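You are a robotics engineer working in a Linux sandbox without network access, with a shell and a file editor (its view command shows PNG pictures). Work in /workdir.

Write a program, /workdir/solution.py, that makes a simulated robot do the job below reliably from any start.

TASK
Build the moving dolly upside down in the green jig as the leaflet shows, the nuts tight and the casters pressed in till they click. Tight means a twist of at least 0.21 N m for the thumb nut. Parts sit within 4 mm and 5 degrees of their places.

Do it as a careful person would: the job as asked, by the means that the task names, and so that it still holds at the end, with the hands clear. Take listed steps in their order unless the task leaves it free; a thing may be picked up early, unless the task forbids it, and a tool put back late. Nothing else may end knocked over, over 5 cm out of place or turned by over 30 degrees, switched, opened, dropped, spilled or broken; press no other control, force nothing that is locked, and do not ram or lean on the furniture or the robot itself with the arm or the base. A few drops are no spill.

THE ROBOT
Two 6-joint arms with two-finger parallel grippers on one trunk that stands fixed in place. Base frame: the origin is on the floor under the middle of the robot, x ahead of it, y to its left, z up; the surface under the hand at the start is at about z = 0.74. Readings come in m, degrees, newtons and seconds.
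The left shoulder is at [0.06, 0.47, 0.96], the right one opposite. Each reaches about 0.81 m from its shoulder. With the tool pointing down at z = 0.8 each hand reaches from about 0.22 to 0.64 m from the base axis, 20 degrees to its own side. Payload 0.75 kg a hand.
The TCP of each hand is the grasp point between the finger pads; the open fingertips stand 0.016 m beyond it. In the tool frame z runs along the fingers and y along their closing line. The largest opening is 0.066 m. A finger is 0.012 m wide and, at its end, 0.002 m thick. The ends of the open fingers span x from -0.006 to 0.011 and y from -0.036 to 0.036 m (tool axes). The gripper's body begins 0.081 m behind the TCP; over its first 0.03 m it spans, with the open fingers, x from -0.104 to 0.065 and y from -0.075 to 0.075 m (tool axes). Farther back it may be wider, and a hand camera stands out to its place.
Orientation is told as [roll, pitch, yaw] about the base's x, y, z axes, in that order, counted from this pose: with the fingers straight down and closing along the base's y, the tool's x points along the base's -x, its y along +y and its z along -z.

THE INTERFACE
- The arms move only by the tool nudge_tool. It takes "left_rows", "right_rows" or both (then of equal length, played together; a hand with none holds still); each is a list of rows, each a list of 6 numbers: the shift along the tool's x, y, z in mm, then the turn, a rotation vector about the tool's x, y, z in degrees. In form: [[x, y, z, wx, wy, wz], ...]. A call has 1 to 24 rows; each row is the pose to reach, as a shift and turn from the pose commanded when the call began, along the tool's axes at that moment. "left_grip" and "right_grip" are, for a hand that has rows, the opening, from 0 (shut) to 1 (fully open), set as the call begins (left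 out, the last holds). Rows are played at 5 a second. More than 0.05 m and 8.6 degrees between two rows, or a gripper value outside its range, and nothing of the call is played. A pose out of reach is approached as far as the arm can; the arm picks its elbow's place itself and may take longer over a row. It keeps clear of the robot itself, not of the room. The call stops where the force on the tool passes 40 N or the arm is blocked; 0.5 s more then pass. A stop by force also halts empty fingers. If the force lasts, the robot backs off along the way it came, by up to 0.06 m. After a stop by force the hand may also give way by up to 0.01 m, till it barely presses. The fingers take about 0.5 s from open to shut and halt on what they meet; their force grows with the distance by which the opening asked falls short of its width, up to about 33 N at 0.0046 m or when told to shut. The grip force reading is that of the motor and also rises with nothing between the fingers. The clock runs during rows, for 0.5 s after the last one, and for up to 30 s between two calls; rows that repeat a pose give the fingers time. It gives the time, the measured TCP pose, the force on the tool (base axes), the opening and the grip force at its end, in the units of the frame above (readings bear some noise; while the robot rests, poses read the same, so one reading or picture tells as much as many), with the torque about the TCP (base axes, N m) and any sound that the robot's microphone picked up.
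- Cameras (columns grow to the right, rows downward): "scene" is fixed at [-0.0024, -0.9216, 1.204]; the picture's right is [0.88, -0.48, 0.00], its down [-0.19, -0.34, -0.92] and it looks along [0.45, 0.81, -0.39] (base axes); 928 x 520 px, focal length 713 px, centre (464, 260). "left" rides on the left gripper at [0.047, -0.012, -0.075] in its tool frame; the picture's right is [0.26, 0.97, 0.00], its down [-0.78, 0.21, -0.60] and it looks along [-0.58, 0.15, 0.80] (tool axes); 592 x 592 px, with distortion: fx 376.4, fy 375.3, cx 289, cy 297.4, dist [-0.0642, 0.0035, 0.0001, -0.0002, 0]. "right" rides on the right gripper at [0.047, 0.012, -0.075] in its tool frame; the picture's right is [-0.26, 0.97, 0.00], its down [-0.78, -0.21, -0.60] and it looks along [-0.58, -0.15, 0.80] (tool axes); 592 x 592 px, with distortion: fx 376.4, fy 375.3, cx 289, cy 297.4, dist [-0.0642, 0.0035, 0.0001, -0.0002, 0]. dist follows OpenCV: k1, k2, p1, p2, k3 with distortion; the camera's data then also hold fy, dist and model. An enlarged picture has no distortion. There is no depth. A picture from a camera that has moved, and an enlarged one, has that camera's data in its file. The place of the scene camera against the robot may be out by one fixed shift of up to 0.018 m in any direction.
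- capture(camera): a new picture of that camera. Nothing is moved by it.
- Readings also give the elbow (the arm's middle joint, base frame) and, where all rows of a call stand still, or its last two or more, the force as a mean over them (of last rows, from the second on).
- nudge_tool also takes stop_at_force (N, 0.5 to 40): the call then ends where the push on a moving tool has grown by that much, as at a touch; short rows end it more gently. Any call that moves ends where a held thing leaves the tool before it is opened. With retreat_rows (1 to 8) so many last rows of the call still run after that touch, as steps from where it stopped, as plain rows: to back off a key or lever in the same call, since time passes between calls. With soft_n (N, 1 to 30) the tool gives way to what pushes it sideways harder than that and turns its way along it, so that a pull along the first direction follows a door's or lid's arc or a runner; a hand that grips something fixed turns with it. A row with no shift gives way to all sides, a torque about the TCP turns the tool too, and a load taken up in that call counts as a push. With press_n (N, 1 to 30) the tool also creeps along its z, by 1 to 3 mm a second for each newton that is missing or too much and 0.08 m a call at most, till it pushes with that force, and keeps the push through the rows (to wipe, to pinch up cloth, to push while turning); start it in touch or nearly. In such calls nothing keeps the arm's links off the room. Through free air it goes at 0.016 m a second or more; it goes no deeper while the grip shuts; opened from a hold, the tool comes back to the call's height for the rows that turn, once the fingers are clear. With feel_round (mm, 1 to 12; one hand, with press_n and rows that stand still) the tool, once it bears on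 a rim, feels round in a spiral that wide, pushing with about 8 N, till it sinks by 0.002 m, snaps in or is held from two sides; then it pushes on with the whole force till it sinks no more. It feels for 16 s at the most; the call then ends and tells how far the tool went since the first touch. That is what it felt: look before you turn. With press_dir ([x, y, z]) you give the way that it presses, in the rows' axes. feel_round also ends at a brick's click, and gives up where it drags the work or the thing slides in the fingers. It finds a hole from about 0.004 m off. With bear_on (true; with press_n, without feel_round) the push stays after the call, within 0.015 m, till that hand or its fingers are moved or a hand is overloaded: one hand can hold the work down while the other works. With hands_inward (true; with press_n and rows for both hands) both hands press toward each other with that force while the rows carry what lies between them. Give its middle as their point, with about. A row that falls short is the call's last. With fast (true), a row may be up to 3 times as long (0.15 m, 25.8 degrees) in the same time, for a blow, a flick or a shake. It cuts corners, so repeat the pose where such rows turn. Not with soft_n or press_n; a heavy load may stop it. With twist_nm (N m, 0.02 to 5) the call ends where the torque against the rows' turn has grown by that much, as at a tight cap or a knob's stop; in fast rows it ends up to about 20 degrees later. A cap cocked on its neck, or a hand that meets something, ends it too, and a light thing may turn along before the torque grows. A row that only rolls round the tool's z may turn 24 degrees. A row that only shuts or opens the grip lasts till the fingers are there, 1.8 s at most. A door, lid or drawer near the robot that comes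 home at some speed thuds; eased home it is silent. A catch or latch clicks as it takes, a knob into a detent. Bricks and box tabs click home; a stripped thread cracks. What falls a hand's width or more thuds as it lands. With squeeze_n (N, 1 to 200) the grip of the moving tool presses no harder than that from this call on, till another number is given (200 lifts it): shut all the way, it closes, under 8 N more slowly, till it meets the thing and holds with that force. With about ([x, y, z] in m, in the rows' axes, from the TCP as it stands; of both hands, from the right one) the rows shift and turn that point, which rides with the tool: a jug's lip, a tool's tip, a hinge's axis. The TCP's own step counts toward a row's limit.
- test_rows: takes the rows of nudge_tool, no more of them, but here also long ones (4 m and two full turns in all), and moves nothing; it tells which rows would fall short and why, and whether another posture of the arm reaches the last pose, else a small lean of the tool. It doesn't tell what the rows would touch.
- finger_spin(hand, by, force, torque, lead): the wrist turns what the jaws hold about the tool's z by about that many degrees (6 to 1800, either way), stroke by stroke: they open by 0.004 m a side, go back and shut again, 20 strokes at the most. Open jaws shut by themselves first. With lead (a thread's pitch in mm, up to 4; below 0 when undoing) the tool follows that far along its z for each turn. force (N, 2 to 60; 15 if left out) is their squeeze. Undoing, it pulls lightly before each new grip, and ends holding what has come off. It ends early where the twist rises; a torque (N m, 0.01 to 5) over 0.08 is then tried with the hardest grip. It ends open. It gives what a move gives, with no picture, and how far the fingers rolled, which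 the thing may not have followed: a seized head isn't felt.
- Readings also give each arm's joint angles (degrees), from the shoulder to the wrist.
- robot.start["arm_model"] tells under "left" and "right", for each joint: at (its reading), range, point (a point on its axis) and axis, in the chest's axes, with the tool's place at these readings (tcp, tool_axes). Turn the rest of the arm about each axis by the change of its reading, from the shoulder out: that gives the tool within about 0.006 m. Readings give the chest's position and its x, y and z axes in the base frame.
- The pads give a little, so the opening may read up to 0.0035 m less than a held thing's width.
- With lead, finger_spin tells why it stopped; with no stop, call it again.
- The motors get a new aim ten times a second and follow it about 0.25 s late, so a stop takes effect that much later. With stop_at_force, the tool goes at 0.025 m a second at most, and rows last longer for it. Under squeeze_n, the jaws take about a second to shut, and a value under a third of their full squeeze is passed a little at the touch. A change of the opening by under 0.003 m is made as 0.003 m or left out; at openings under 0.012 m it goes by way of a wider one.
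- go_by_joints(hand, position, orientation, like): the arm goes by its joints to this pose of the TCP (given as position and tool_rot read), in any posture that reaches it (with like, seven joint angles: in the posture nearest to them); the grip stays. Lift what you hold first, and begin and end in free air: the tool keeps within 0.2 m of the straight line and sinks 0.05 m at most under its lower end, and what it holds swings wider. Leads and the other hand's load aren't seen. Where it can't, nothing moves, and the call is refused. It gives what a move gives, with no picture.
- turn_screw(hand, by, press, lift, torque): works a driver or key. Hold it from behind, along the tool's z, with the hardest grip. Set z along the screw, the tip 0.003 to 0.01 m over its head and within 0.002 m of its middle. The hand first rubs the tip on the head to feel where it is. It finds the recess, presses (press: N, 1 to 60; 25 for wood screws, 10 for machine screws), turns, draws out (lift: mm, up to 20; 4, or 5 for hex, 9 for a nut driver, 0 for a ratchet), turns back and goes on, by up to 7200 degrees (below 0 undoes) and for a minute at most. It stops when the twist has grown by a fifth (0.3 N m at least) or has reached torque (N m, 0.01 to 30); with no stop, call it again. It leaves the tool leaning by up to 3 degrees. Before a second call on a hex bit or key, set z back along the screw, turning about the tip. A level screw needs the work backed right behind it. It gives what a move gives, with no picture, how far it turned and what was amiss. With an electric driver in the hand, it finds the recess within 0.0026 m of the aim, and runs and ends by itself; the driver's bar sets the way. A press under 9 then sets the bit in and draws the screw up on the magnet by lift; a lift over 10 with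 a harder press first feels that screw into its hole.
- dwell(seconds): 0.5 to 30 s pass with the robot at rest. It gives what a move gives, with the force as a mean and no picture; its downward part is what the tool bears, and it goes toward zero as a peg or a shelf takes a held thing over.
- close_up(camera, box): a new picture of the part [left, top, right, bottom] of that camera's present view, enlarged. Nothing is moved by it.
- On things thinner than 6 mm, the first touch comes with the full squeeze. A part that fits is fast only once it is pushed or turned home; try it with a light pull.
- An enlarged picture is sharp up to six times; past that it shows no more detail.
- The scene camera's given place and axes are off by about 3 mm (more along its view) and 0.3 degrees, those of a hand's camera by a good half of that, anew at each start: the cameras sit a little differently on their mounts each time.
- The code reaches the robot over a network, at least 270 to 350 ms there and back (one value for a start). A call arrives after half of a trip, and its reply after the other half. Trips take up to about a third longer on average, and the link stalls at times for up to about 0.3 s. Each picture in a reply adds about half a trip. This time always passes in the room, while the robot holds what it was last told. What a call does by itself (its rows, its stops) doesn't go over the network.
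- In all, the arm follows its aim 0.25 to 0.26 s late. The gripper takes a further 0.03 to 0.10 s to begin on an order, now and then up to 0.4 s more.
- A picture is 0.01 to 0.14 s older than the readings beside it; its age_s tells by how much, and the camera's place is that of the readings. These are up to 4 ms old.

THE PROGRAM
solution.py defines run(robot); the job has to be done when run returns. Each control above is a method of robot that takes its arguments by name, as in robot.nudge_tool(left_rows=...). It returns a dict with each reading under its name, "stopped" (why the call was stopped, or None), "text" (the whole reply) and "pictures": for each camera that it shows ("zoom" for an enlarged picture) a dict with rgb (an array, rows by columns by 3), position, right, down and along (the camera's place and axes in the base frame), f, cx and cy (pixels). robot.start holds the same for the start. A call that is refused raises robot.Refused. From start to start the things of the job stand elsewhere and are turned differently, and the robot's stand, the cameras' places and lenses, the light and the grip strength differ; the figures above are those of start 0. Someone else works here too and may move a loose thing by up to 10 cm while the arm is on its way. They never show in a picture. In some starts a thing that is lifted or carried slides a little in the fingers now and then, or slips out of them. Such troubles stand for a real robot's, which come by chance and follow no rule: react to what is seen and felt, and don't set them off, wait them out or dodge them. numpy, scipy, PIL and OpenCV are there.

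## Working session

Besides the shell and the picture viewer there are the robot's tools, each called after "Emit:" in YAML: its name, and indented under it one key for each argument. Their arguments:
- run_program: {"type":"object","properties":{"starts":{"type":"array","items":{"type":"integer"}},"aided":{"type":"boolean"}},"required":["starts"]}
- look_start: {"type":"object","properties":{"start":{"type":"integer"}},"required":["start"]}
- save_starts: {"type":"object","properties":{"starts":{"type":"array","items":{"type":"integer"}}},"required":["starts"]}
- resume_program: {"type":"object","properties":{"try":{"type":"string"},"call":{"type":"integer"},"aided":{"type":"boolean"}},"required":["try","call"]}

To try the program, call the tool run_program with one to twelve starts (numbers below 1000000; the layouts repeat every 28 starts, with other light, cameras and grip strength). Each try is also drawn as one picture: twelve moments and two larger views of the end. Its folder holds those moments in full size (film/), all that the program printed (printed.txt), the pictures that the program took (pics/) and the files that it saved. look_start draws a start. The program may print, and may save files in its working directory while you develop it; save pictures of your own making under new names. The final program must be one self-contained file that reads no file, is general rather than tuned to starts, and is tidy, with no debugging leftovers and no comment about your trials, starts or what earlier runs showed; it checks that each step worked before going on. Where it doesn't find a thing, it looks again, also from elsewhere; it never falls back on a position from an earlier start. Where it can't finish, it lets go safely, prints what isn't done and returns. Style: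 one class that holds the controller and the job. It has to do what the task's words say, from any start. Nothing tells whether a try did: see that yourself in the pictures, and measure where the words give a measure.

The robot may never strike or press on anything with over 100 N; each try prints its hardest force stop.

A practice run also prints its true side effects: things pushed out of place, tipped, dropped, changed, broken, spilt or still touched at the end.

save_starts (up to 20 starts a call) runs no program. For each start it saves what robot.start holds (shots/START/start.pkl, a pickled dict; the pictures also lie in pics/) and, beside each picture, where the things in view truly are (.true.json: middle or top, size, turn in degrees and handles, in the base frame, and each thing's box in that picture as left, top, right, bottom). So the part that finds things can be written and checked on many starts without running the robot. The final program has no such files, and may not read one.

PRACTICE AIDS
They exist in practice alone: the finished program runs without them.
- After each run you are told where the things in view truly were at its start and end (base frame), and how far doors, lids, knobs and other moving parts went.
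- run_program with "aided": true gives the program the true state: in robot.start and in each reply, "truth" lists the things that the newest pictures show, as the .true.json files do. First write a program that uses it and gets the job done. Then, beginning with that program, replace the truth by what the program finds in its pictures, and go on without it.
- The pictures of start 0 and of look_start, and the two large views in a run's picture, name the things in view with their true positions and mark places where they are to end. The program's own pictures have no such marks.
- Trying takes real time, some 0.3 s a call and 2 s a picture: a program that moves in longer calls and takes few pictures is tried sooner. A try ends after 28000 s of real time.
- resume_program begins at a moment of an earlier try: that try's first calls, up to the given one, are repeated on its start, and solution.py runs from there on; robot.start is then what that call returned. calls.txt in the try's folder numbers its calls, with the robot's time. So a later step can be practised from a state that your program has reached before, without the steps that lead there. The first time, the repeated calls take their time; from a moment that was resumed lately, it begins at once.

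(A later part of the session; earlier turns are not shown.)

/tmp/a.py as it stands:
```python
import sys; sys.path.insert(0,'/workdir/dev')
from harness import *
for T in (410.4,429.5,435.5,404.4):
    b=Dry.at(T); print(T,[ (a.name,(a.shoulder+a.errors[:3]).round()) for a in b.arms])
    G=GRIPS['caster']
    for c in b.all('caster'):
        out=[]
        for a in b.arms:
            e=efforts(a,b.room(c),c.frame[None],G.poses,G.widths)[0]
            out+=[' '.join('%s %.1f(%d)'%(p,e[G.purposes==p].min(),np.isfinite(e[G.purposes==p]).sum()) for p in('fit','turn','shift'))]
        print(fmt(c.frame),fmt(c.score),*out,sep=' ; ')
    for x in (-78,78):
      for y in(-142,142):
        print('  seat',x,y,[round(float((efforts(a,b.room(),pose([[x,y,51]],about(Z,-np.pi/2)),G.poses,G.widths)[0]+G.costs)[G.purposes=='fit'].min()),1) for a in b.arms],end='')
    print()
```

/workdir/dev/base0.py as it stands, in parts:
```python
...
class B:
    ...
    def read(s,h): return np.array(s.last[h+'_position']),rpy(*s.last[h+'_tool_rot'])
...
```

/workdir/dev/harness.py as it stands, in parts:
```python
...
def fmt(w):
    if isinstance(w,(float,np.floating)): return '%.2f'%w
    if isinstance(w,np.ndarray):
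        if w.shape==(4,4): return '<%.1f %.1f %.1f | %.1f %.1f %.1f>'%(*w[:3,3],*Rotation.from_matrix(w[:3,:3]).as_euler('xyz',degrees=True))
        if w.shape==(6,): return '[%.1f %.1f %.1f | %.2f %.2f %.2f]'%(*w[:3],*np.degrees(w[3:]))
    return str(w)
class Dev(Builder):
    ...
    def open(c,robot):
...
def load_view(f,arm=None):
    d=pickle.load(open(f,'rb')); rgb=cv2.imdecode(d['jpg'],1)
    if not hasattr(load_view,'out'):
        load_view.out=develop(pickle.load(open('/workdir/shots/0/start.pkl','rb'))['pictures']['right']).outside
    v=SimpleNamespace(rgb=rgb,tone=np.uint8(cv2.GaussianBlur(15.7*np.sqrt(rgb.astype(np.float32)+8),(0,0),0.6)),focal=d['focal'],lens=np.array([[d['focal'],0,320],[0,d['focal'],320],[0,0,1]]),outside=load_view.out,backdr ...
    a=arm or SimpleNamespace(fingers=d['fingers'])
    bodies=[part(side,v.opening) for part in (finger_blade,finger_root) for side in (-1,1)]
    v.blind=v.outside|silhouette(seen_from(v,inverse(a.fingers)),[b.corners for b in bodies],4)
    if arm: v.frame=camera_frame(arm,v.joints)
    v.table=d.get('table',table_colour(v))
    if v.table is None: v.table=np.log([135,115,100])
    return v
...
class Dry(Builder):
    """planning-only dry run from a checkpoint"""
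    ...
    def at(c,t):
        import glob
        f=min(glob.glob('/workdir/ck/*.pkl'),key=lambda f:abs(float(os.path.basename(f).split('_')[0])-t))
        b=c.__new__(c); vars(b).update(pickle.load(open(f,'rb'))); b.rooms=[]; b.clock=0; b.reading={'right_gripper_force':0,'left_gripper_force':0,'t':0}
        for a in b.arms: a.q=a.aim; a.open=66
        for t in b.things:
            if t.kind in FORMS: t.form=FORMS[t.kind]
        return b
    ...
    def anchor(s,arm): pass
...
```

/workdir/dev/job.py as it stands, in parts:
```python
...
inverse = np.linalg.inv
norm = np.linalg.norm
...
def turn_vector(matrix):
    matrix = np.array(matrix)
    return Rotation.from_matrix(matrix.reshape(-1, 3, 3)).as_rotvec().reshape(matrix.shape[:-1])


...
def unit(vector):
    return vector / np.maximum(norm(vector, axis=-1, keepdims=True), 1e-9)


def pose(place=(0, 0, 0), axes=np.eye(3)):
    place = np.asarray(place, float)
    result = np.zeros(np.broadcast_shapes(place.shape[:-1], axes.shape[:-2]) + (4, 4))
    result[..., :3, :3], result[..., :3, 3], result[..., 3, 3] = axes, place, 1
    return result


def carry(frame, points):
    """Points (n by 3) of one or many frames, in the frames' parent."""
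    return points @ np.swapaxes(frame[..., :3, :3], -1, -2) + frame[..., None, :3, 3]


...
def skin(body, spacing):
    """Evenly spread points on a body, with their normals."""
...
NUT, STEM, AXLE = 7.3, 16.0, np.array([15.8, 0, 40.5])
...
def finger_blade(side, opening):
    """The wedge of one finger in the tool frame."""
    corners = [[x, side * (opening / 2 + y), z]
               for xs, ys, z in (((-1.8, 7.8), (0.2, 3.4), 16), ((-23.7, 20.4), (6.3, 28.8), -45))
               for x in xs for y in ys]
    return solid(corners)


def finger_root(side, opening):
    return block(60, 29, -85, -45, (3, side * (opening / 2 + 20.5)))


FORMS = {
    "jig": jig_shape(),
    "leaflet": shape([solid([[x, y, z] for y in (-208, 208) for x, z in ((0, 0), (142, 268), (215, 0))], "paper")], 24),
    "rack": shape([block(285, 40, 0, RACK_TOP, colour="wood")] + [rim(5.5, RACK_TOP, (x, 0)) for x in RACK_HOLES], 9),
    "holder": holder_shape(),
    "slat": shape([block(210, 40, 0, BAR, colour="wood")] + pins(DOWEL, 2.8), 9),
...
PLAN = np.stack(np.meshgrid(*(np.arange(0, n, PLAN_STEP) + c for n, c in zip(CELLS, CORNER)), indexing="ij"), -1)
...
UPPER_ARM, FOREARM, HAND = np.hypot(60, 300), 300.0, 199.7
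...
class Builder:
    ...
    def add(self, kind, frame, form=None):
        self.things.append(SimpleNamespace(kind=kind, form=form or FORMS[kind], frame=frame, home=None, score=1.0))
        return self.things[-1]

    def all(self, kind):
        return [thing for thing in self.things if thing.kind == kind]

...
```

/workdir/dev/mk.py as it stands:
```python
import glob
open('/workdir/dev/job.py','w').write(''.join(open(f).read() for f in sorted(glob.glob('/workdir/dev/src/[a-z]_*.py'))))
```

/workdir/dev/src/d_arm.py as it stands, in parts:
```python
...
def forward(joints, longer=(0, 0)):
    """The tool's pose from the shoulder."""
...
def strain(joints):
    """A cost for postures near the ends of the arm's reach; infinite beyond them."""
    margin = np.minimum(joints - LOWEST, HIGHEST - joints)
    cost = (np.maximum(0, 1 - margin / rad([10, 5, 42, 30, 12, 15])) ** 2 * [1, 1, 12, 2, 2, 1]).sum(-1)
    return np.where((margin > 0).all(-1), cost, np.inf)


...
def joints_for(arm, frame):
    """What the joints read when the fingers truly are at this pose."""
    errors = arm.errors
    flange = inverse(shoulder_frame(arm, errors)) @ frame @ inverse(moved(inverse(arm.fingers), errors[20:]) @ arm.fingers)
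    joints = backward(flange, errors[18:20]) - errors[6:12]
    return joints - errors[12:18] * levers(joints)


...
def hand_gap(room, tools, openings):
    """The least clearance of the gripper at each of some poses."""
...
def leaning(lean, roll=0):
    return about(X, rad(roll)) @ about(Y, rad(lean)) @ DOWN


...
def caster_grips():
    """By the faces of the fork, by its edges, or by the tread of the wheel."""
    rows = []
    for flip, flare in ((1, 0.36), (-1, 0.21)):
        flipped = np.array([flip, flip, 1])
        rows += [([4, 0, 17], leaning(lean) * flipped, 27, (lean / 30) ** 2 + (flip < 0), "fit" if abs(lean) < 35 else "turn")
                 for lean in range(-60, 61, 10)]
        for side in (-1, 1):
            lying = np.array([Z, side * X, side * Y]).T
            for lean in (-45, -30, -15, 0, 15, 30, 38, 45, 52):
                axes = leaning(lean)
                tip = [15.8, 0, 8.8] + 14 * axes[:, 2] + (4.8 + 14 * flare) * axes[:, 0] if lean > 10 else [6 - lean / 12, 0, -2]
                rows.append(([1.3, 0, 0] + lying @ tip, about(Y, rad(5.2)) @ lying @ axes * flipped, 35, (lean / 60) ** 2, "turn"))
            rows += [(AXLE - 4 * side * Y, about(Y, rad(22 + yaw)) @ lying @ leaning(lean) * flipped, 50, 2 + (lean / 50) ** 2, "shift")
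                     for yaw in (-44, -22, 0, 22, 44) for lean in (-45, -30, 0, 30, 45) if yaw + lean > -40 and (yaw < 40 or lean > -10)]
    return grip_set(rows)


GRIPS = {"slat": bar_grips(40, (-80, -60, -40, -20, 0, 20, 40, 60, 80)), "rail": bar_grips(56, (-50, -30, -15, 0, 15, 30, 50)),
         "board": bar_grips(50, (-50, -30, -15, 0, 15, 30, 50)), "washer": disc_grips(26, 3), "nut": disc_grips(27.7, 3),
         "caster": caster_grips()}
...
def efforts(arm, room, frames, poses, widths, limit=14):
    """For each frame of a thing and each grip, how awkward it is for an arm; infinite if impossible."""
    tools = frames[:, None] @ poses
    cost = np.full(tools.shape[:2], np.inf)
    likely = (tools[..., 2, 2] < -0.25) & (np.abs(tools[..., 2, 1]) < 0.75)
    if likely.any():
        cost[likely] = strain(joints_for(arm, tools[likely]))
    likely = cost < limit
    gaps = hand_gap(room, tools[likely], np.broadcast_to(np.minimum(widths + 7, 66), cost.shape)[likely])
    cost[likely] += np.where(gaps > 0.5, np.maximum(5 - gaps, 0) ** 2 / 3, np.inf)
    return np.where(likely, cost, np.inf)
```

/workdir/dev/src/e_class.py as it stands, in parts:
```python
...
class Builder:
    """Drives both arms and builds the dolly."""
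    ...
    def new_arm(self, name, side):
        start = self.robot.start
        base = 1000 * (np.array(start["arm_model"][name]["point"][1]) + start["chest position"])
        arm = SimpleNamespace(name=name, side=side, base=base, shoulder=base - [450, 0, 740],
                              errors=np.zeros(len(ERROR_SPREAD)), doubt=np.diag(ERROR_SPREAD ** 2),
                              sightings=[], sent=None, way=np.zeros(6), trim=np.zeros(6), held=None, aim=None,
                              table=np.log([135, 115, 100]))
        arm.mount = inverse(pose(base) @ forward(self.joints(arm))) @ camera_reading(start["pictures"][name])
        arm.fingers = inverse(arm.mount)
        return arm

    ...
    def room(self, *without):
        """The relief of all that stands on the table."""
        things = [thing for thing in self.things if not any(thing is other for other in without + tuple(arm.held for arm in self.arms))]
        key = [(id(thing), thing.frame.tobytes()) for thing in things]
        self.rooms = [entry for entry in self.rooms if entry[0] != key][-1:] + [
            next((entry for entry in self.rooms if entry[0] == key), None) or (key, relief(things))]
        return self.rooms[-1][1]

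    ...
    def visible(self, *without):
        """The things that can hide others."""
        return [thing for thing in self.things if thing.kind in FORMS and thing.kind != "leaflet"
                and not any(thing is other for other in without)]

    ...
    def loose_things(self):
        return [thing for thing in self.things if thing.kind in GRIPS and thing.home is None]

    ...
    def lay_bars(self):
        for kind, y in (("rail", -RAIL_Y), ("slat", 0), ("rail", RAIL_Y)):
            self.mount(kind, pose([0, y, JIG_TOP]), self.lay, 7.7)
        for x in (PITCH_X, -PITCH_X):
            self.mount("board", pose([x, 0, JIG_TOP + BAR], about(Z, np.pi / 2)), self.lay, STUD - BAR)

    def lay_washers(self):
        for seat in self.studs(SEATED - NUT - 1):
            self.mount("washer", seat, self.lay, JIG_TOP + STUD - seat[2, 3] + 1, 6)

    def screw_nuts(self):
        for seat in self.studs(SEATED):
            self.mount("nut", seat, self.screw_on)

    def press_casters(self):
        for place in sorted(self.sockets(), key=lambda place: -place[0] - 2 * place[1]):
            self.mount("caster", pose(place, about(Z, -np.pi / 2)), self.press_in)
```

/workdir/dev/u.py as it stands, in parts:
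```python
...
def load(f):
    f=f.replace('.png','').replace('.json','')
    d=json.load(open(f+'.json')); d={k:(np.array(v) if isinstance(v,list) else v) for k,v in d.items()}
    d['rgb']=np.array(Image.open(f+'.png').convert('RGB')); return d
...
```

```bash
cd /workdir; python3 - <<'E'
p='dev/src/d_arm.py'; s=open(p).read()
s=s.replace('''    """By the faces of the fork, by its edges, or by the tread of the wheel."""''','''    """By the faces of the fork, by its edges, by the stem, or by the tread of the wheel."""''')
s=s.replace('''            rows += [(AXLE - 4 * side * Y''','''            for axes in (lying @ leaning(lean, roll) for lean in (-15, -40) for roll in (-45, -30, 0, 30, 45)):
                rows.append((-9.5 * Z + 4 * unit(axes[:, 2] * [1, 1, 0]), axes * flipped, 9.2, 2, "turn"))
            rows += [(AXLE - 4 * side * Y''')
open(p,'w').write(s)
E
python3 dev/mk.py
cat > /tmp/g.py <<'E'
import sys; sys.path.insert(0,'/workdir/dev')
from harness import *
G=GRIPS['caster']; F=FORMS['caster']; print(len(G.costs))
pts=np.vstack([skin(b,0.8)[0] for b in F.bodies]); idx=np.concatenate([[k]*len(skin(b,0.8)[0]) for k,b in enumerate(F.bodies)])
def pen(T,op,side):
    P=carry(inverse(T),pts); best=(9,-1)
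    for b in (finger_blade(side,op),finger_root(side,op)):
        d=(P@b.planes[:,:3].T+b.planes[:,3]).max(1); best=min(best,(d.min(),idx[d.argmin()]))
    return best
for k in range(len(G.costs)):
    if G.widths[k] in (9.2,35):
        T=G.poses[k]; out=[]
        for side in(-1,1):
            for op in np.arange(60,0,-.5):
                d,i=pen(T,op,side)
                if d<0: break
            out.append('%.1f b%d'%(op/2,i))
        if T[1,2]<0: print(k,G.widths[k],T[:3,2].round(2),T[:3,0].round(1),out)
E
python3 /tmp/g.py; python3 /tmp/a.py | head -12; python3 -c "
import pickle
a=pickle.load(open('/workdir/runs/011_start3/arms.pkl','rb'))[0]; print(vars(a).keys(),len(a.errors))"
```

```text
170
49 35.0 [ 0.06 -0.71  0.7 ] [-0.1 -0.7 -0.7] ['16.0 b1', '18.0 b2']
50 35.0 [ 0.05 -0.87  0.5 ] [-0.1 -0.5 -0.9] ['16.2 b1', '18.0 b2']
51 35.0 [ 0.02 -0.97  0.26] [-0.1 -0.3 -1. ] ['16.5 b1', '17.8 b2']
52 35.0 [ 0. -1.  0.] [-0.1  0.  -1. ] ['16.8 b1', '17.8 b2']
53 35.0 [-0.02 -0.97 -0.26] [-0.1  0.3 -1. ] ['17.0 b1', '17.0 b2']
54 35.0 [-0.05 -0.87 -0.5 ] [-0.1  0.5 -0.9] ['17.2 b1', '16.5 b2']
55 35.0 [-0.06 -0.79 -0.61] [-0.1  0.6 -0.8] ['17.0 b1', '16.2 b2']
56 35.0 [-0.06 -0.71 -0.7 ] [-0.1  0.7 -0.7] ['16.8 b1', '16.2 b2']
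57 35.0 [-0.07 -0.62 -0.78] [-0.1  0.8 -0.6] ['16.5 b1', '16.2 b2']
58 9.2 [-0.68 -0.68  0.26] [-0.2 -0.2 -1. ] ['4.0 b0', '4.0 b0']
59 9.2 [-0.48 -0.84  0.26] [-0.1 -0.2 -1. ] ['4.0 b0', '4.0 b0']
60 9.2 [ 0.   -0.97  0.26] [ 0.  -0.3 -1. ] ['4.0 b0', '4.0 b0']
61 9.2 [ 0.48 -0.84  0.26] [ 0.1 -0.2 -1. ] ['4.0 b0', '4.0 b0']
62 9.2 [ 0.68 -0.68  0.26] [ 0.2 -0.2 -1. ] ['4.0 b0', '4.0 b0']
63 9.2 [-0.54 -0.54  0.64] [-0.5 -0.5 -0.8] ['4.0 b0', '4.0 b0']
64 9.2 [-0.38 -0.66  0.64] [-0.3 -0.6 -0.8] ['4.2 b0', '4.0 b0']
65 9.2 [ 0.   -0.77  0.64] [ 0.  -0.6 -0.8] ['4.0 b0', '4.2 b0']
66 9.2 [ 0.38 -0.66  0.64] [ 0.3 -0.6 -0.8] ['4.0 b0', '4.0 b0']
67 9.2 [ 0.54 -0.54  0.64] [ 0.5 -0.5 -0.8] ['4.0 b0', '4.0 b0']
134 35.0 [ 0.06 -0.71  0.7 ] [0.1 0.7 0.7] ['18.0 b2', '16.0 b1']
135 35.0 [ 0.05 -0.87  0.5 ] [0.1 0.5 0.9] ['18.0 b2', '16.2 b1']
136 35.0 [ 0.02 -0.97  0.26] [0.1 0.3 1. ] ['17.8 b2', '16.5 b1']
137 35.0 [ 0. -1.  0.] [0.1 0.  1. ] ['17.8 b2', '16.8 b1']
138 35.0 [-0.02 -0.97 -0.26] [ 0.1 -0.3  1. ] ['17.2 b2', '16.8 b1']
139 35.0 [-0.05 -0.87 -0.5 ] [ 0.1 -0.5  0.9] ['16.8 b2', '17.0 b1']
140 35.0 [-0.06 -0.79 -0.61] [ 0.1 -0.6  0.8] ['16.5 b2', '17.2 b1']
141 35.0 [-0.06 -0.71 -0.7 ] [ 0.1 -0.7  0.7] ['16.5 b2', '17.0 b1']
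142 35.0 [-0.07 -0.62 -0.78] [ 0.1 -0.8  0.6] ['16.5 b2', '16.8 b1']
143 9.2 [-0.68 -0.68  0.26] [0.2 0.2 1. ] ['4.0 b0', '4.0 b0']
144 9.2 [-0.48 -0.84  0.26] [0.1 0.2 1. ] ['4.0 b0', '4.0 b0']
145 9.2 [ 0.   -0.97  0.26] [0.  0.3 1. ] ['4.0 b0', '4.0 b0']
146 9.2 [ 0.48 -0.84  0.26] [-0.1  0.2  1. ] ['4.0 b0', '4.0 b0']
147 9.2 [ 0.68 -0.68  0.26] [-0.2  0.2  1. ] ['4.0 b0', '4.0 b0']
148 9.2 [-0.54 -0.54  0.64] [0.5 0.5 0.8] ['4.0 b0', '4.0 b0']
149 9.2 [-0.38 -0.66  0.64] [0.3 0.6 0.8] ['4.0 b0', '4.2 b0']
150 9.2 [ 0.   -0.77  0.64] [0.  0.6 0.8] ['4.2 b0', '4.0 b0']
151 9.2 [ 0.38 -0.66  0.64] [-0.3  0.6  0.8] ['4.0 b0', '4.0 b0']
152 9.2 [ 0.54 -0.54  0.64] [-0.5  0.5  0.8] ['4.0 b0', '4.0 b0']
410.4 [('right', array([-387., -388.,  218.])), ('left', array([-393.,  548.,  218.]))]
<173.9 -295.0 16.2 | 92.7 -0.4 -4.4> ; 0.65 ; fit inf(0) turn 0.0(13) shift 0.0(14) ; fit inf(0) turn inf(0) shift inf(0)
<116.1 -212.5 15.3 | 92.5 -0.6 -92.0> ; 0.62 ; fit inf(0) turn 0.0(9) shift 0.0(15) ; fit inf(0) turn inf(0) shift inf(0)
<-155.6 -371.3 15.4 | 92.1 0.6 -33.8> ; 0.58 ; fit inf(0) turn 0.0(28) shift 0.1(24) ; fit inf(0) turn inf(0) shift inf(0)
<286.2 -277.2 15.1 | 92.9 -1.6 -16.7> ; 0.57 ; fit inf(0) turn inf(0) shift inf(0) ; fit inf(0) turn inf(0) shift inf(0)
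  seat -78 -142 [0.0, inf]  seat -78 142 [0.4, 0.0]  seat 78 -142 [0.0, inf]  seat 78 142 [inf, 1.0]
429.5 [('right', array([-383., -393.,  218.])), ('left', array([-379.,  549.,  220.]))]
<-49.1 -354.5 15.8 | 92.9 0.7 51.7> ; 0.70 ; fit inf(0) turn inf(0) shift 0.4(2) ; fit inf(0) turn inf(0) shift inf(0)
<-142.8 -109.9 16.1 | 92.5 -0.2 -130.0> ; 0.64 ; fit inf(0) turn 0.0(14) shift 0.0(30) ; fit inf(0) turn 1.1(1) shift 0.0(6)
<268.7 -318.1 15.8 | 92.8 -0.9 14.7> ; 0.59 ; fit inf(0) turn 0.0(2) shift 3.0(2) ; fit inf(0) turn inf(0) shift inf(0)
<-181.0 -482.3 17.6 | 94.8 -1.0 145.2> ; 0.44 ; fit inf(0) turn 0.0(28) shift 0.8(27) ; fit inf(0) turn inf(0) shift inf(0)
  seat -78 -142 [0.0, inf]  seat -78 142 [0.4, 0.0]  seat 78 -142 [0.0, inf]  seat 78 142 [inf, 0.7]
dict_keys(['name', 'side', 'base', 'shoulder', 'errors', 'doubt', 'sightings', 'sent', 'way', 'trim', 'held', 'table', 'mount', 'fingers']) 26
```

```bash
cd /workdir; cat > /tmp/a2.py <<'E'
import sys; sys.path.insert(0,'/workdir/dev')
from harness import *
b=Dry.at(410.4); G=GRIPS['caster']; c=b.all('caster')[3]; a=b.right
for t in b.things:
    if norm(t.frame[:2,3]-c.frame[:2,3])<200: print(t.kind,fmt(t.frame))
T=c.frame@G.poses; q=joints_for(a,T); s=strain(q); g=hand_gap(b.room(c),T,np.minimum(G.widths+7,66))
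for k in np.argsort(s)[:14]: print(k,G.widths[k],G.purposes[k],s[k].round(1),g[k].round(1),np.degrees(q[k]).round(),T[k,:3,2].round(2))
E
python3 /tmp/a2.py
```

```text
caster <173.9 -295.0 16.2 | 92.7 -0.4 -4.4>
caster <116.1 -212.5 15.3 | 92.5 -0.6 -92.0>
caster <286.2 -277.2 15.1 | 92.9 -1.6 -16.7>
nut <174.7 -416.6 7.7 | -0.3 -0.0 1.7>
nut <185.2 -205.7 7.4 | -0.0 -0.8 -5.3>
0 27.0 turn inf -99.9 [  4.  72.  76. 174.  61. -85.] [0.97 0.23 0.05]
1 27.0 turn inf -100.2 [ -0.  73.  72. 157.  62. -76.] [0.92 0.39 0.05]
2 27.0 turn inf -99.9 [ -4.  76.  65. 141.  63. -66.] [0.83 0.55 0.06]
3 27.0 fit inf -94.2 [ -7.  80.  54. 126.  65. -55.] [0.73 0.68 0.06]
4 27.0 fit inf -73.1 [ -9.  89.  34. 112.  69. -40.] [0.6  0.8  0.06]
5 27.0 fit inf -73.1 [-11.  99.  12. 102.  76. -25.] [0.45 0.89 0.05]
6 27.0 fit inf -72.8 [-11.  98.  12.  98.  86. -23.] [0.29 0.96 0.05]
7 27.0 fit inf -72.3 [-11.  97.  12.  95.  95. -22.] [0.12 0.99 0.05]
8 27.0 fit inf -71.7 [-11.  96.  12.  91. 104. -22.] [-0.06  1.    0.04]
9 27.0 fit inf -70.8 [-10.  95.  12.  88. 113. -22.] [-0.23  0.97  0.03]
10 27.0 turn inf -69.8 [ -9.  94.  12.  85. 121. -23.] [-0.4   0.92  0.02]
11 27.0 turn inf -68.6 [ -7.  93.  12.  82. 129. -24.] [-0.55  0.84  0.01]
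12 27.0 turn inf -67.3 [ -5.  93.  12.  78. 136. -26.] [-0.69  0.73  0.  ]
13 35.0 turn inf -367.0 [  19.  104.   12. -122.  131.  -91.] [-0.17 -0.72  0.67]
```

```bash
cd /workdir; cat >> /tmp/a2.py <<'E'
print()
for k in np.flatnonzero((T[:,2,2]<-.25)&(T[:,0,2]>.3)): print(k,G.widths[k],G.purposes[k],s[k].round(1),g[k].round(1),np.degrees(q[k]).round(),T[k,:3,2].round(2))
E
python3 /tmp/a2.py | tail -n +20
```

```text
61 9.2 turn inf -27.8 [ 17.  81.  12. -26.  71. 133.] [ 0.42 -0.35 -0.83]
62 9.2 turn inf -6.7 [ 20.  71.  40. -47.  51. 159.] [ 0.61 -0.42 -0.68]
67 9.2 turn inf -98.3 [ 24.  86.  12. -53.  86. 155.] [ 0.36 -0.75 -0.56]
68 50.0 shift inf 6.7 [ -3.  76.  24.  34.  64. 114.] [ 0.35  0.43 -0.84]
69 50.0 shift inf 0.4 [-7. 70. 43. 58. 51. 90.] [ 0.47  0.58 -0.67]
77 50.0 shift inf -64.2 [ 17.  83.  12. -40.  78.  87.] [ 0.35 -0.6  -0.72]
146 9.2 turn inf -10.4 [ 18.  81.  12. -27.  72. -46.] [ 0.42 -0.35 -0.83]
147 9.2 turn inf -0.1 [ 20.  73.  36. -47.  53. -22.] [ 0.61 -0.42 -0.68]
152 9.2 turn inf -127.9 [ 24.  86.  12. -53.  86. -25.] [ 0.36 -0.75 -0.56]
153 50.0 shift inf 6.7 [ -3.  78.  18.  32.  66. -63.] [ 0.35  0.43 -0.84]
154 50.0 shift inf 1.8 [ -6.  70.  43.  57.  51. -88.] [ 0.47  0.58 -0.67]
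162 50.0 shift inf -66.4 [ 18.  84.  12. -41.  78. -93.] [ 0.35 -0.6  -0.72]
```

```bash
cd /workdir; python3 - <<'E'
import pickle
s=pickle.load(open('shots/0/start.pkl','rb')); print(s['arm_model']['right']['range'])
p='dev/src/d_arm.py'; s=open(p).read()
s=s.replace('''            for axes in (lying @ leaning(lean, roll) for lean in (-15, -40) for roll in (-45, -30, 0, 30, 45)):
                rows.append((-9.5 * Z + 4 * unit(axes[:, 2] * [1, 1, 0]), axes * flipped, 9.2, 2, "turn"))
''','''            for lean, along in ((-40, 9), (-18, 9.5), (3 if flip < 0 else -5, 11)):
                for axes in (lying @ leaning(lean, roll) for roll in (-54, -45, -30, 0, 30, 45, 54)):
                    rows.append((4 * unit(axes[:, 2] * [1, 1, 0]) - along * Z, axes * flipped, 9.2, 2, "turn"))
''')
s=s.replace("np.abs(tools[..., 2, 1]) < 0.75","np.abs(tools[..., 2, 1]) < 0.85")
open(p,'w').write(s)
E
python3 dev/mk.py; python3 /tmp/g.py | grep ' 9.2 ' | grep -v "b0', '4.[02] b0"; python3 /tmp/a2.py | tail -n +20 | grep ' 9.2 '
```

```text
[[-175.0, 175.0], [-104.0, 70.0], [0.0, 0.0], [2.0, 178.0], [-175.0, 175.0], [-105.0, 126.0], [-175.0, 175.0]]
84 9.2 [-0.7  -0.7   0.09] [-0.1 -0.1 -1. ] ['3.8 b0', '3.8 b0']
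88 9.2 [ 0.7  -0.7   0.09] [ 0.1 -0.1 -1. ] ['3.8 b0', '3.8 b0']
89 9.2 [ 0.81 -0.59  0.09] [ 0.1 -0.1 -1. ] ['4.0 b0', '3.8 b0']
190 9.2 [-0.81 -0.59 -0.05] [-0. -0.  1.] ['4.0 b0', '3.8 b0']
191 9.2 [-0.71 -0.71 -0.05] [-0. -0.  1.] ['3.8 b0', '3.8 b0']
192 9.2 [-0.5  -0.86 -0.05] [-0. -0.  1.] ['4.0 b0', '3.8 b0']
193 9.2 [ 0.   -1.   -0.05] [ 0.  -0.1  1. ] ['4.0 b0', '3.8 b0']
194 9.2 [ 0.5  -0.86 -0.05] [ 0. -0.  1.] ['4.0 b0', '3.8 b0']
195 9.2 [ 0.71 -0.71 -0.05] [ 0. -0.  1.] ['3.8 b0', '3.8 b0']
74 9.2 turn inf -96.6 [ 24.  86.  12. -53.  86. 155.] [ 0.36 -0.75 -0.56]
75 9.2 turn inf -90.3 [ 25.  88.  12. -59.  83. 163.] [ 0.43 -0.77 -0.47]
80 9.2 turn inf -37.0 [ 18.  81.  12. -28.  74. 135.] [ 0.4  -0.4  -0.82]
81 9.2 turn inf -16.9 [ 20.  74.  32. -47.  57. 157.] [ 0.58 -0.46 -0.67]
82 9.2 turn inf -15.6 [ 22.  72.  42. -62.  52. 175.] [ 0.67 -0.49 -0.55]
87 9.2 turn inf -1.6 [ 15.  70.  33. -19.  54. 132.] [ 0.49 -0.19 -0.85]
88 9.2 turn 0.7 4.6 [ 17.  63.  55. -49.  35. 163.] [ 0.68 -0.26 -0.69]
89 9.2 turn inf -13.0 [  18.   63.   61.  -73.   33. -172.] [ 0.77 -0.29 -0.57]
181 9.2 turn inf -126.0 [ 24.  86.  12. -53.  86. -25.] [ 0.36 -0.75 -0.56]
182 9.2 turn inf -115.6 [ 25.  88.  12. -60.  84. -17.] [ 0.43 -0.77 -0.47]
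187 9.2 turn inf -25.8 [ 19.  81.  12. -29.  74. -44.] [ 0.4  -0.4  -0.82]
188 9.2 turn inf -1.5 [ 21.  78.  26. -46.  60. -25.] [ 0.58 -0.46 -0.67]
189 9.2 turn inf -13.5 [ 22.  74.  38. -61.  54.  -7.] [ 0.67 -0.49 -0.55]
194 9.2 turn 1.5 5.8 [ 13.  65.  43. -13.  43. -53.] [ 0.53 -0.06 -0.85]
195 9.2 turn 0.0 4.2 [ 15.  60.  61. -50.  24. -16.] [ 0.72 -0.12 -0.68]
196 9.2 turn 0.1 -10.8 [ 17.  60.  67. -85.  24.  19.] [ 0.81 -0.16 -0.56]
```

```bash
cd /workdir; sed -i 's/for roll in (-54, -45, -30, 0, 30, 45, 54)/for roll in (-46, -33, -18, 0, 18, 33, 46)/; s/np.abs(tools\[..., 2, 1\]) < 0.85/np.abs(tools[..., 2, 1]) < 0.75/' dev/src/d_arm.py; python3 dev/mk.py; ls -la runs/*/things.pkl | wc -l
cat > dev/dry2.py <<'E'
"""planning-only dry run of the whole job on surveyed layouts (011 runs)"""
import sys; sys.path.insert(0,'/workdir/dev')
from harness import *
import glob
for n in sys.argv[1:]:
    run=glob.glob(f'/workdir/runs/01[01]_start{n}')[-1] if '_' not in n else '/workdir/runs/'+n
    b=Dry.at(144.5); old=pickle.load(open(run+'/arms.pkl','rb'))
    for a,o in zip(b.arms,old):
        if len(o.sightings)>4: a.errors[:3]=o.shoulder+o.errors[:3]-a.shoulder; a.errors[3:12]=o.errors[3:12]
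    b.things=b.all('neighbour')
    for kind,frame in pickle.load(open(run+'/things.pkl','rb')):
        if kind!='nut' or frame[0,3]>-185: b.add(kind,frame).home=frame if kind in('jig','rack') else None
    b.table=(PLAN[...,0]>-189)&(PLAN[...,1]>-467)&(PLAN[...,1]<530)&(b.room(*b.visible())[::3,::3,0]<=0)
    log=[]; b.note=lambda *w: log.append(w); t0=time.process_time(); ok='ok'
    try: b.lay_bars(); b.lay_washers(); b.screw_nuts(); b.press_casters()
    except Trouble as e: ok='FAIL %s'%e
    out=''
    for w in log:
        if w[0]=='plans': out+='%.0f'%w[2]
        if w[0]=='fetch': out+=w[2][0].upper()+({35:'e',9.2:'s',50:'w',27:'p'}[w[4]] if w[1]=='caster' else '')+' '
        if w[0]=='DONE': out+=w[1][:2]+'| '
        if w[0]=='clear': out+='clear-%s '%w[1]
        if w[0]=='TROUBLE': out+='!(%s) '%str(w[1])[:28]
        if w[0]=='sweep': out+='%s%.0f '%(w[1][0],w[3][0]-w[3][1])
    print(n,ok,'t=%.0f cpu=%.0f'%(b.clock,time.process_time()-t0),out,flush=True)
E
(python3 dev/dry2.py 0 1 2 3 4 5 > /tmp/o1 2>&1 &  python3 dev/dry2.py 6 8 9 10 11 12 > /tmp/o2 2>&1; wait); cat /tmp/o1 /tmp/o2 | cut -c1-700
```

```text
16
Traceback (most recent call last):
  File "/workdir/dev/dry2.py", line 11, in <module>
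    for kind,frame in pickle.load(open(run+'/things.pkl','rb')):
                                  ~~~~^^^^^^^^^^^^^^^^^^^^^^^^
FileNotFoundError: [Errno 2] No such file or directory: '/workdir/runs/010_start0/things.pkl'
6 ok t=1504 cpu=34 clear-caster 0Rp 0R ra| 19R 0R sl| 0L ra| 6L 0R bo| 1L bo| 10R wa| 2R wa| 2R wa| 1R wa| 7R l120 nu| 1R r316 nu| 7R r316 nu| 1R r316 nu| 7Rp 2Lp ca| 12Re 9Re 2Rp ca| 13Rs 8Re 0Rp ca| 11Re 8Re 0Rp ca| 
8 FAIL no arm can take the caster where it has to go t=1208 cpu=33 0R ra| 25R 0R sl| 1L ra| 6L 0R bo| 0L bo| 13R wa| 3R wa| 4R wa| 1R wa| 8R l120 nu| 1R r316 nu| 8R r316 nu| 1R r316 nu| 15Ls 10Le 2Lp ca| clear-caster 4Re inf!(no arm can take the caster w) inf!(no arm can take the caster w) inf!(no arm can take the caster w) inf!(no arm can take the caster w) inf!(no arm can take the caster w) inf!(no arm can take the caster w) inf!(no arm can take the caster w) 
9 ok t=1411 cpu=27 0R ra| 20R 0R sl| 0L ra| 6L 0R bo| 0L bo| 10R wa| 4R wa| 1R wa| 1R wa| 8R l120 nu| 1R r316 nu| 3R r316 nu| 2R r316 nu| 13Re 2Lp ca| 7Re 1Rp ca| 9Re 0Rp ca| 13Re 8Re 0Rp ca| 
10 FAIL no arm can take the washer where it has to go t=262 cpu=19 3R ra| 21R 0R sl| 0L ra| 6L 0R bo| 0L bo| inf!(no arm can take the washer w) inf!(no arm can take the washer w) inf!(no arm can take the washer w) inf!(no arm can take the washer w) inf!(no arm can take the washer w) inf!(no arm can take the washer w) inf!(no arm can take the washer w) 
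11 ok t=1336 cpu=24 0R ra| 3R sl| 0L ra| 6L 0R bo| 1L bo| 14R wa| 2R wa| 2R wa| 1R wa| 6R l116 nu| 1R r316 nu| 0R r316 nu| 8R r316 nu| 12Re 4Lp ca| 12Re 9Re 1Rp ca| 1Rp ca| 7Re 0Rp ca| 
12 ok t=1406 cpu=25 0R ra| 16R 0R sl| 0L ra| 6L 0R bo| 1L bo| 10R wa| 2R wa| 1R wa| 1R wa| 6R l112 nu| 1R r316 nu| 0R r316 nu| 1R r316 nu| 13Re 10Rp 2Lp ca| 7Re 1Rp ca| 7Re 0Rp ca| 11Re 0Rp ca| 
```

```bash
cd /workdir; sed -i "s|run=glob.glob(f'/workdir/runs/01\[01\]_start{n}')\[-1\]|run=sorted(glob.glob(f'/workdir/runs/01[01]_start{n}'))[-1]|" dev/dry2.py; cat >> dev/dry2.py <<'E'
    if ok!='ok':
        im=np.uint8(np.clip(b.room()[...,0].astype(float)*4+30*cv2.resize(np.uint8(b.table),CELLS[::-1]),0,255))[::-1,::-1][100:,100:]; cv2.imwrite(f'/workdir/m_{n}.png',im)
        for t in b.loose_things(): print('   ',t.kind,fmt(t.frame))
E
(python3 dev/dry2.py 0 1 2 3 4 5 > /tmp/o1 2>&1 &  python3 dev/dry2.py 8 10 7 > /tmp/o2 2>&1; wait); cat /tmp/o1 /tmp/o2 | sed -E 's/(inf!\([a-z ]*\) )+/INF! /' | cut -c1-500
```

```text
0 ok t=1443 cpu=33 clear-caster 0Rp 0R ra| 17R 0R sl| 0L ra| 6L 0R bo| 0L bo| 10R wa| 3R wa| 1R wa| 1R wa| 5L l120 nu| 1R r316 nu| 5R r316 nu| 0R r316 nu| 17Rw 12Re 2Lp ca| 13Rs 8Le 0Lp ca| 0Rp ca| 6Re 0Rp ca| 
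1 FAIL no arm can take the washer where it has to go t=298 cpu=23 0R ra| 8R sl| 0L ra| 6L 0R bo| 1L bo| 10R wa| 2R wa| INF! 
    caster <174.1 -296.7 15.1 | 92.5 0.0 -4.5>
    caster <116.4 -212.9 15.3 | 92.3 -0.4 -91.8>
    caster <-156.1 -373.1 15.4 | 91.5 1.5 -34.1>
    caster <288.7 -278.3 12.7 | -89.9 5.4 -156.2>
    nut <-16.4 -366.8 7.0 | -0.7 -0.5 -4.5>
    nut <87.6 -377.9 7.2 | -1.6 0.4 -3.0>
    nut <185.0 -206.3 6.8 | 2.2 -0.5 -3.0>
    nut <175.0 -418.4 7.1 | -1.0 0.4 -1.7>
    washer <-150.0 -150.0 1.0 | 0.0 0.0 0.0>
2 ok t=1450 cpu=30 0R ra| 17R 0R sl| 0L ra| 11L 0R bo| 1L bo| 10R wa| 3R wa| 1R wa| 1R wa| 7R l112 nu| 1R r316 nu| 1R r316 nu| 4R r316 nu| 15Re 12Re 2Lp ca| 11Re 1Rp ca| 13Rw 8Re 0Rp ca| 15Re 12Re 0Rp ca| 
Traceback (most recent call last):
  File "/workdir/dev/dry2.py", line 11, in <module>
    for kind,frame in pickle.load(open(run+'/things.pkl','rb')):
                                  ~~~~^^^^^^^^^^^^^^^^^^^^^^^^
FileNotFoundError: [Errno 2] No such file or directory: '/workdir/runs/011_start3/things.pkl'
8 FAIL no arm can take the caster where it has to go t=1208 cpu=38 0R ra| 25R 0R sl| 1L ra| 6L 0R bo| 0L bo| 13R wa| 3R wa| 4R wa| 1R wa| 8R l120 nu| 1R r316 nu| 8R r316 nu| 1R r316 nu| 15Ls 10Le 2Lp ca| clear-caster 4Re INF! 
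    caster <245.4 -414.4 14.5 | 91.7 -1.4 38.2>
    caster <304.4 -92.9 -0.5 | -5.4 39.3 -4.4>
    caster <118.1 -320.5 19.2 | 0.0 0.0 60.0>
10 FAIL no arm can take the washer where it has to go t=262 cpu=19 3R ra| 21R 0R sl| 0L ra| 6L 0R bo| 0L bo| INF! 
    caster <115.3 -375.5 13.9 | -64.3 16.5 152.2>
    caster <105.2 -232.1 15.7 | 92.6 0.5 119.8>
    caster <6.5 -169.0 15.6 | 92.9 0.2 28.2>
    caster <219.5 -424.5 14.7 | 91.3 1.8 117.8>
    nut <212.6 -299.0 7.0 | 0.7 -0.6 5.2>
    nut <-114.2 -192.5 7.2 | 0.3 -0.1 3.4>
    nut <-179.4 -93.5 7.5 | -0.2 2.0 -1.5>
    nut <287.4 -321.8 6.8 | 0.4 -0.2 5.8>
    washer <-25.2 -416.5 16.7 | -0.2 0.1 0.0>
    washer <-85.2 -416.7 16.8 | 0.5 0.4 -0.0>
    washer <-204.2 224.6 2.8 | 13.1 2.1 0.3>
    washer <-185.5 -482.0 5.5 | -6.1 16.9 -0.8>
7 FAIL no arm can take the slat where it has to go t=38 cpu=7 0R ra| INF! 
    board <-12.1 221.4 -0.2 | -0.8 0.0 3.2>
    board <105.9 329.4 -0.2 | 0.5 0.1 2.5>
    rail <54.9 418.0 0.1 | -0.2 -0.1 176.9>
    slat <151.2 44.3 -0.1 | -0.3 -0.2 92.1>
    caster <-141.4 -446.8 16.1 | 88.8 7.3 158.0>
    caster <93.5 -182.5 15.1 | 92.3 -0.3 68.8>
    caster <200.1 -416.7 14.8 | 91.2 2.2 111.3>
    caster <-97.7 -359.8 14.8 | -61.7 18.1 -142.7>
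    nut <113.5 -253.1 6.2 | 0.6 1.0 3.5>
    nut <116.4 -378.2 6.7 | -0.5 -0.3 1.6>
    nut <125.1 -453.3 6.8 | 0.6 0.4 -2.4>
    nut <9.6 -384.0 7.3 | -0.7 0.8 -0.9>
    washer <-25.4 -416.5 17.3 | 0.2 -0.1 -0.0>
    washer <94.8 -416.7 16.5 | -0.8 0.3 -0.0>
    washer <34.6 -416.5 16.9 | -0.3 -0.1 0.0>
    washer <230.1 -241.6 4.0 | 16.0 -1.4 -0.2>
```

Emit:
resume_program:
  try: "022_start1"
  call: 202

```text
start 1: the program ran to its end; ended at 610 s after 100 calls; force stops 0; side effects: none; picture: runs/027_start1/film.png
truly, at the start (base frame, m): middle slat middle [0.625, -0.126, 0.759], turned -3.0 degrees; carpeted rail middle [0.379, -0.32, 0.767], turned -90.0 degrees; long board middle [0.495, 0.145, 0.749], turned 1.0 degrees; carpeted rail middle [0.514, 0.36, 0.767], turned 51.0 degrees; long board middle [0.473, 0.223, 0.749], turned 2.0 degrees; washer middle [0.36, -0.493, 0.757], turned -90.0 degrees; washer middle [0.42, -0.493, 0.757], turned -90.0 degrees; washer middle [0.48, -0.493, 0.757], turned -90.0 degrees; washer middle [0.524, -0.495, 0.753], turned -90.0 degrees; thumb nut middle [0.63, -0.283, 0.747], turned -17.0 degrees; caster middle [0.545, -0.293, 0.755], turned -92.0 degrees; thumb nut middle [0.429, -0.443, 0.747], turned 120.0 degrees; caster middle [0.284, -0.465, 0.755], turned -34.0 degrees; thumb nut middle [0.62, -0.494, 0.747], turned 113.0 degrees; caster middle [0.622, -0.389, 0.755], turned -4.0 degrees; thumb nut middle [0.533, -0.454, 0.747], turned 163.0 degrees
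truly, at the end (base frame, m): middle slat middle [0.445, -0.078, 0.771], turned -90.0 degrees; carpeted rail middle [0.445, -0.178, 0.779], turned -90.0 degrees; long board middle [0.524, -0.077, 0.783], turned -90.0 degrees; carpeted rail middle [0.446, 0.022, 0.779], turned -90.0 degrees; long board middle [0.368, -0.079, 0.783], turned 90.0 degrees; washer middle [0.36, -0.493, 0.757], turned -90.0 degrees; washer middle [0.42, -0.493, 0.757], turned -90.0 degrees; washer middle [0.48, -0.493, 0.757], turned -90.0 degrees; washer middle [0.524, -0.495, 0.753], turned -90.0 degrees; thumb nut middle [0.63, -0.283, 0.747], turned -17.0 degrees; caster middle [0.368, 0.067, 0.809], turned 91.0 degrees; thumb nut middle [0.429, -0.443, 0.747], turned 120.0 degrees; caster middle [0.284, -0.465, 0.755], turned -34.0 degrees; thumb nut middle [0.62, -0.494, 0.747], turned 113.0 degrees; caster middle [0.622, -0.389, 0.755], turned -4.0 degrees; thumb nut middle [0.533, -0.454, 0.747], turned 163.0 degrees
the right arm was stopped: out of reach
```

```bash
cd /workdir; W=190 dev/lg 027_start1 | grep -v follow | head -70
```

```text
202 410s resumed /workdir/ck/410.4_0.25_-0.50.pkl 1.44
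202 410s MARK bars call 202
202 410s plans inf 8.88
202 410s fetch caster right <1.9 12.5 9.7 | -160.6 74.1 108.7> 35.00 <-77.6 141.3 59.7 | 0.0 0.0 90.0>
205 420s refit caster 0.62 351 <115.9 -212.1 17.0 | 92.9 0.5 -91.5> [-0.2 0.4 1.7 | 1.08 -0.47 0.50]
209 428s closed 34.10 32.70 [-1.6 -0.1 -0.0 | -0.26 0.11 0.12]
211 430s held caster 34.10 0.54 329 <114.0 -213.8 42.6 | 93.4 0.9 -91.3> [1.6 0.5 0.8 | 0.69 -1.10 0.36]
211 430s bring inf <-77.6 141.3 59.7 | 0.0 0.0 90.0>
211 430s TROUBLE the caster cannot be brought to its place in this grip
213 434s held caster 34.10 0.54 328 <112.5 -215.7 82.2 | 93.2 0.7 -91.8> [-0.0 0.0 -0.0 | 0.03 -0.01 0.01]
213 434s bring 0.10 <-61.5 -260.7 16.5 | 93.5 0.0 165.0>
215 440s held caster 34.10 0.52 328 <-61.9 -261.8 47.7 | 94.2 0.2 165.3> [0.3 0.1 0.4 | -0.39 -0.22 0.50]
220 448s near caster 0.63 <-61.2 -260.3 16.4 | 92.6 1.1 165.0>
226 459s near caster 0.60 <-60.9 -260.2 16.9 | 93.2 0.5 164.8>
226 459s plans inf 8.79
226 459s fetch caster right <1.9 12.5 9.7 | -160.6 74.1 108.7> 35.00 <-77.6 141.3 59.7 | 0.0 0.0 90.0>
228 467s refit caster 0.63 344 <-61.4 -260.3 16.6 | 92.6 1.1 164.9> [-0.5 -0.2 -0.3 | 0.43 -0.65 0.09]
232 476s closed 34.10 32.30 [-0.6 -0.1 0.3 | 0.14 -0.32 -0.19]
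234 478s held caster 34.10 0.55 332 <-63.0 -262.5 44.8 | 94.1 0.4 165.3> [1.1 -0.1 0.4 | -0.98 0.68 0.56]
234 478s bring inf <-77.6 141.3 59.7 | 0.0 0.0 90.0>
234 478s TROUBLE the caster cannot be brought to its place in this grip
236 482s held caster 34.10 0.55 331 <-64.1 -264.0 88.1 | 94.3 -0.1 164.4> [-0.3 0.0 -0.3 | 0.11 0.23 -0.48]
236 482s bring 0.06 <-93.7 -208.5 16.5 | 93.5 0.0 75.0>
238 487s held caster 34.10 0.55 329 <-93.5 -206.8 47.7 | 93.8 0.1 74.6> [0.1 0.2 0.3 | -0.01 0.33 -0.34]
243 496s near caster 0.59 <-93.1 -209.5 14.5 | 90.7 0.5 76.6>
249 510s near caster 0.65 <-93.6 -209.7 16.5 | 92.3 0.3 76.2>
249 510s plans inf 8.79
249 510s fetch caster right <1.9 12.5 9.7 | -160.6 74.1 108.7> 35.00 <-77.6 141.3 59.7 | 0.0 0.0 90.0>
251 515s refit caster 0.60 347 <-93.6 -209.4 15.7 | 91.6 0.7 76.3> [0.1 0.3 -0.8 | -0.49 -0.60 0.20]
255 523s closed 34.10 32.50 [-1.7 0.7 -0.1 | 0.15 0.03 0.23]
257 525s held caster 34.10 0.55 330 <-95.3 -209.7 45.1 | 94.0 1.2 76.5> [0.9 -0.7 1.0 | 0.20 2.01 0.33]
257 525s bring inf <-77.6 141.3 59.7 | 0.0 0.0 90.0>
257 525s TROUBLE the caster cannot be brought to its place in this grip
259 529s held caster 34.10 0.58 327 <-96.9 -210.0 89.1 | 93.9 2.0 77.1> [-0.1 -0.5 0.4 | -0.57 0.20 0.94]
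259 529s bring 0.03 <57.9 -231.9 16.5 | 93.5 0.0 60.0>
261 532s held caster 34.10 0.57 326 <57.5 -230.6 47.2 | 93.6 -0.1 60.1> [0.0 0.1 -0.2 | 0.27 -0.29 -0.13]
266 540s near caster 0.58 <58.4 -231.6 17.2 | 92.7 0.9 60.2>
273 558s near caster 0.61 <57.9 -231.7 17.1 | 93.0 0.2 59.9>
273 558s plans inf 8.48
273 558s fetch caster right <1.8 15.9 7.5 | 169.7 -59.6 -81.1> 35.00 <-77.6 141.3 59.7 | 0.0 0.0 90.0>
276 569s refit caster 0.52 311 <58.6 -231.7 16.9 | 92.8 0.6 59.8> [0.7 -0.0 -0.2 | -0.42 0.06 -0.15]
280 577s closed 34.10 32.40 [0.9 0.1 0.8 | 0.05 0.25 0.13]
282 579s held caster 34.10 0.48 471 <58.3 -232.1 45.6 | 92.8 0.8 60.3> [-0.8 -1.1 -0.1 | 0.14 -0.16 0.57]
282 579s bring 0.08 <-77.6 141.3 59.7 | 0.0 0.0 90.0>
285 587s held caster 34.10 0.47 466 <-78.7 141.3 87.8 | 0.4 0.0 90.1> [0.1 -0.0 -0.1 | 0.04 0.03 0.10]
285 587s offset 0.54 302 [1.6 -0.8 0.7 | -0.11 -0.02 -0.10]
289 593s held caster 34.10 0.45 467 <-75.8 140.5 64.8 | -0.1 0.3 89.8> [-0.0 -0.2 0.0 | -0.21 -0.02 -0.25]
289 593s over [0.2 -0.1 4.4 | -0.15 -0.06 -0.11]
292 599s   >> nudge_tool right hand out of reach, approached as far as the arm can: row 4 (row 4: the arm would meet the robot's body; short by 0.009 m and 0.0 degrees)
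293 600s TROUBLE the right arm was stopped: out of reach
295 602s   >> nudge_tool right hand out of reach, approached as far as the arm can: row 1 (row 1: the arm would meet the robot's body; short by 0.011 m and 0.0 degrees)
296 603s TROUBLE the right arm was stopped: out of reach
298 606s   >> nudge_tool right hand out of reach, approached as far as the arm can: row 1 (row 1: the arm would meet the robot's body; short by 0.009 m and 0.0 degrees)
299 607s TROUBLE the right arm was stopped: out of reach
301 609s   >> nudge_tool right hand out of reach, approached as far as the arm can: row 1 (row 1: the arm would meet the robot's body; short by 0.01 m and 0.0 degrees)
302 610s TROUBLE the right arm was stopped: out of reach
302 610s TROUBLE the right arm was stopped: out of reach
```

View /workdir/runs/027_start1/film.png

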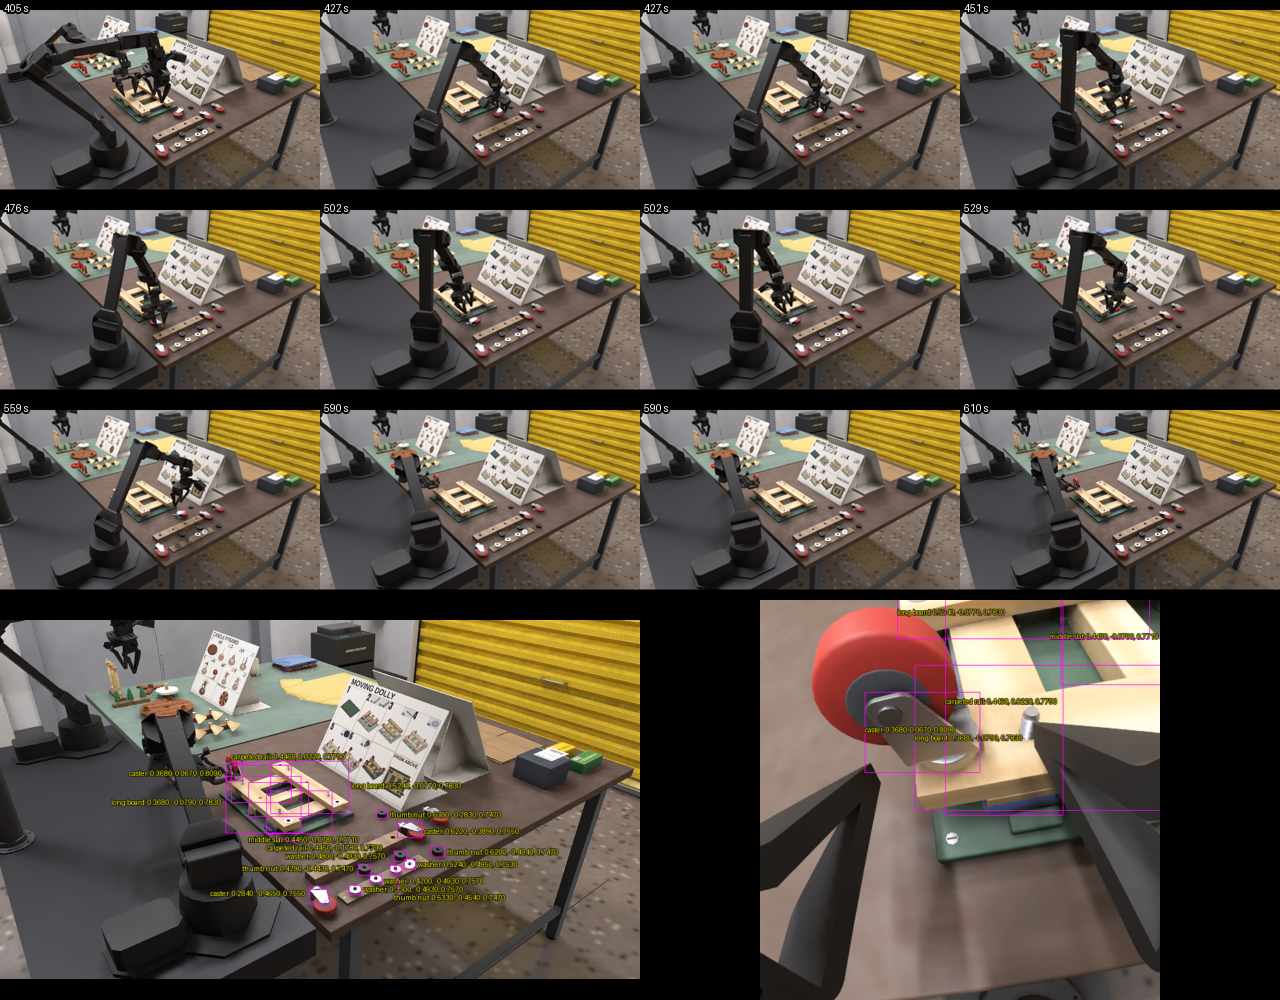

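```bash
cd /workdir; cp solution.py dev/sol_casters.py; cat > solution.py <<'E'
import sys; sys.path.insert(0,'/workdir/dev')
from harness import *
import re
def run(robot):
    b=Builder(robot); arm=b.right; b.anchor(arm); f=open('out.txt','w')
    now=pose(arm.base)@forward(arm.sent)
    for lean in (0,45,65):
      for z in (880,960,1050):
        for y in (-200,-100,0,60,120):
            out=''
            for x in range(100,281,20):
                T=pose([x,y,z],leaning(-lean))@pose([0,0,HAND]); rel=inverse(now)@T
                if T[2,3]<700 or norm(np.array([x,y,z])-arm.base)>600: out+='-'; continue
                try: t=robot.test_rows(right_rows=[np.r_[rel[:3,3],np.degrees(turn_vector(rel[:3,:3]))].tolist()])['text']
                except Exception as e: t=str(e)
                out+='B' if 'body' in t else 'x' if 'short' in t else '.'
                last=t
            print(lean,z,y,out,file=f,flush=True)
    print(last,file=f)
E
```

```text
(no output)
```

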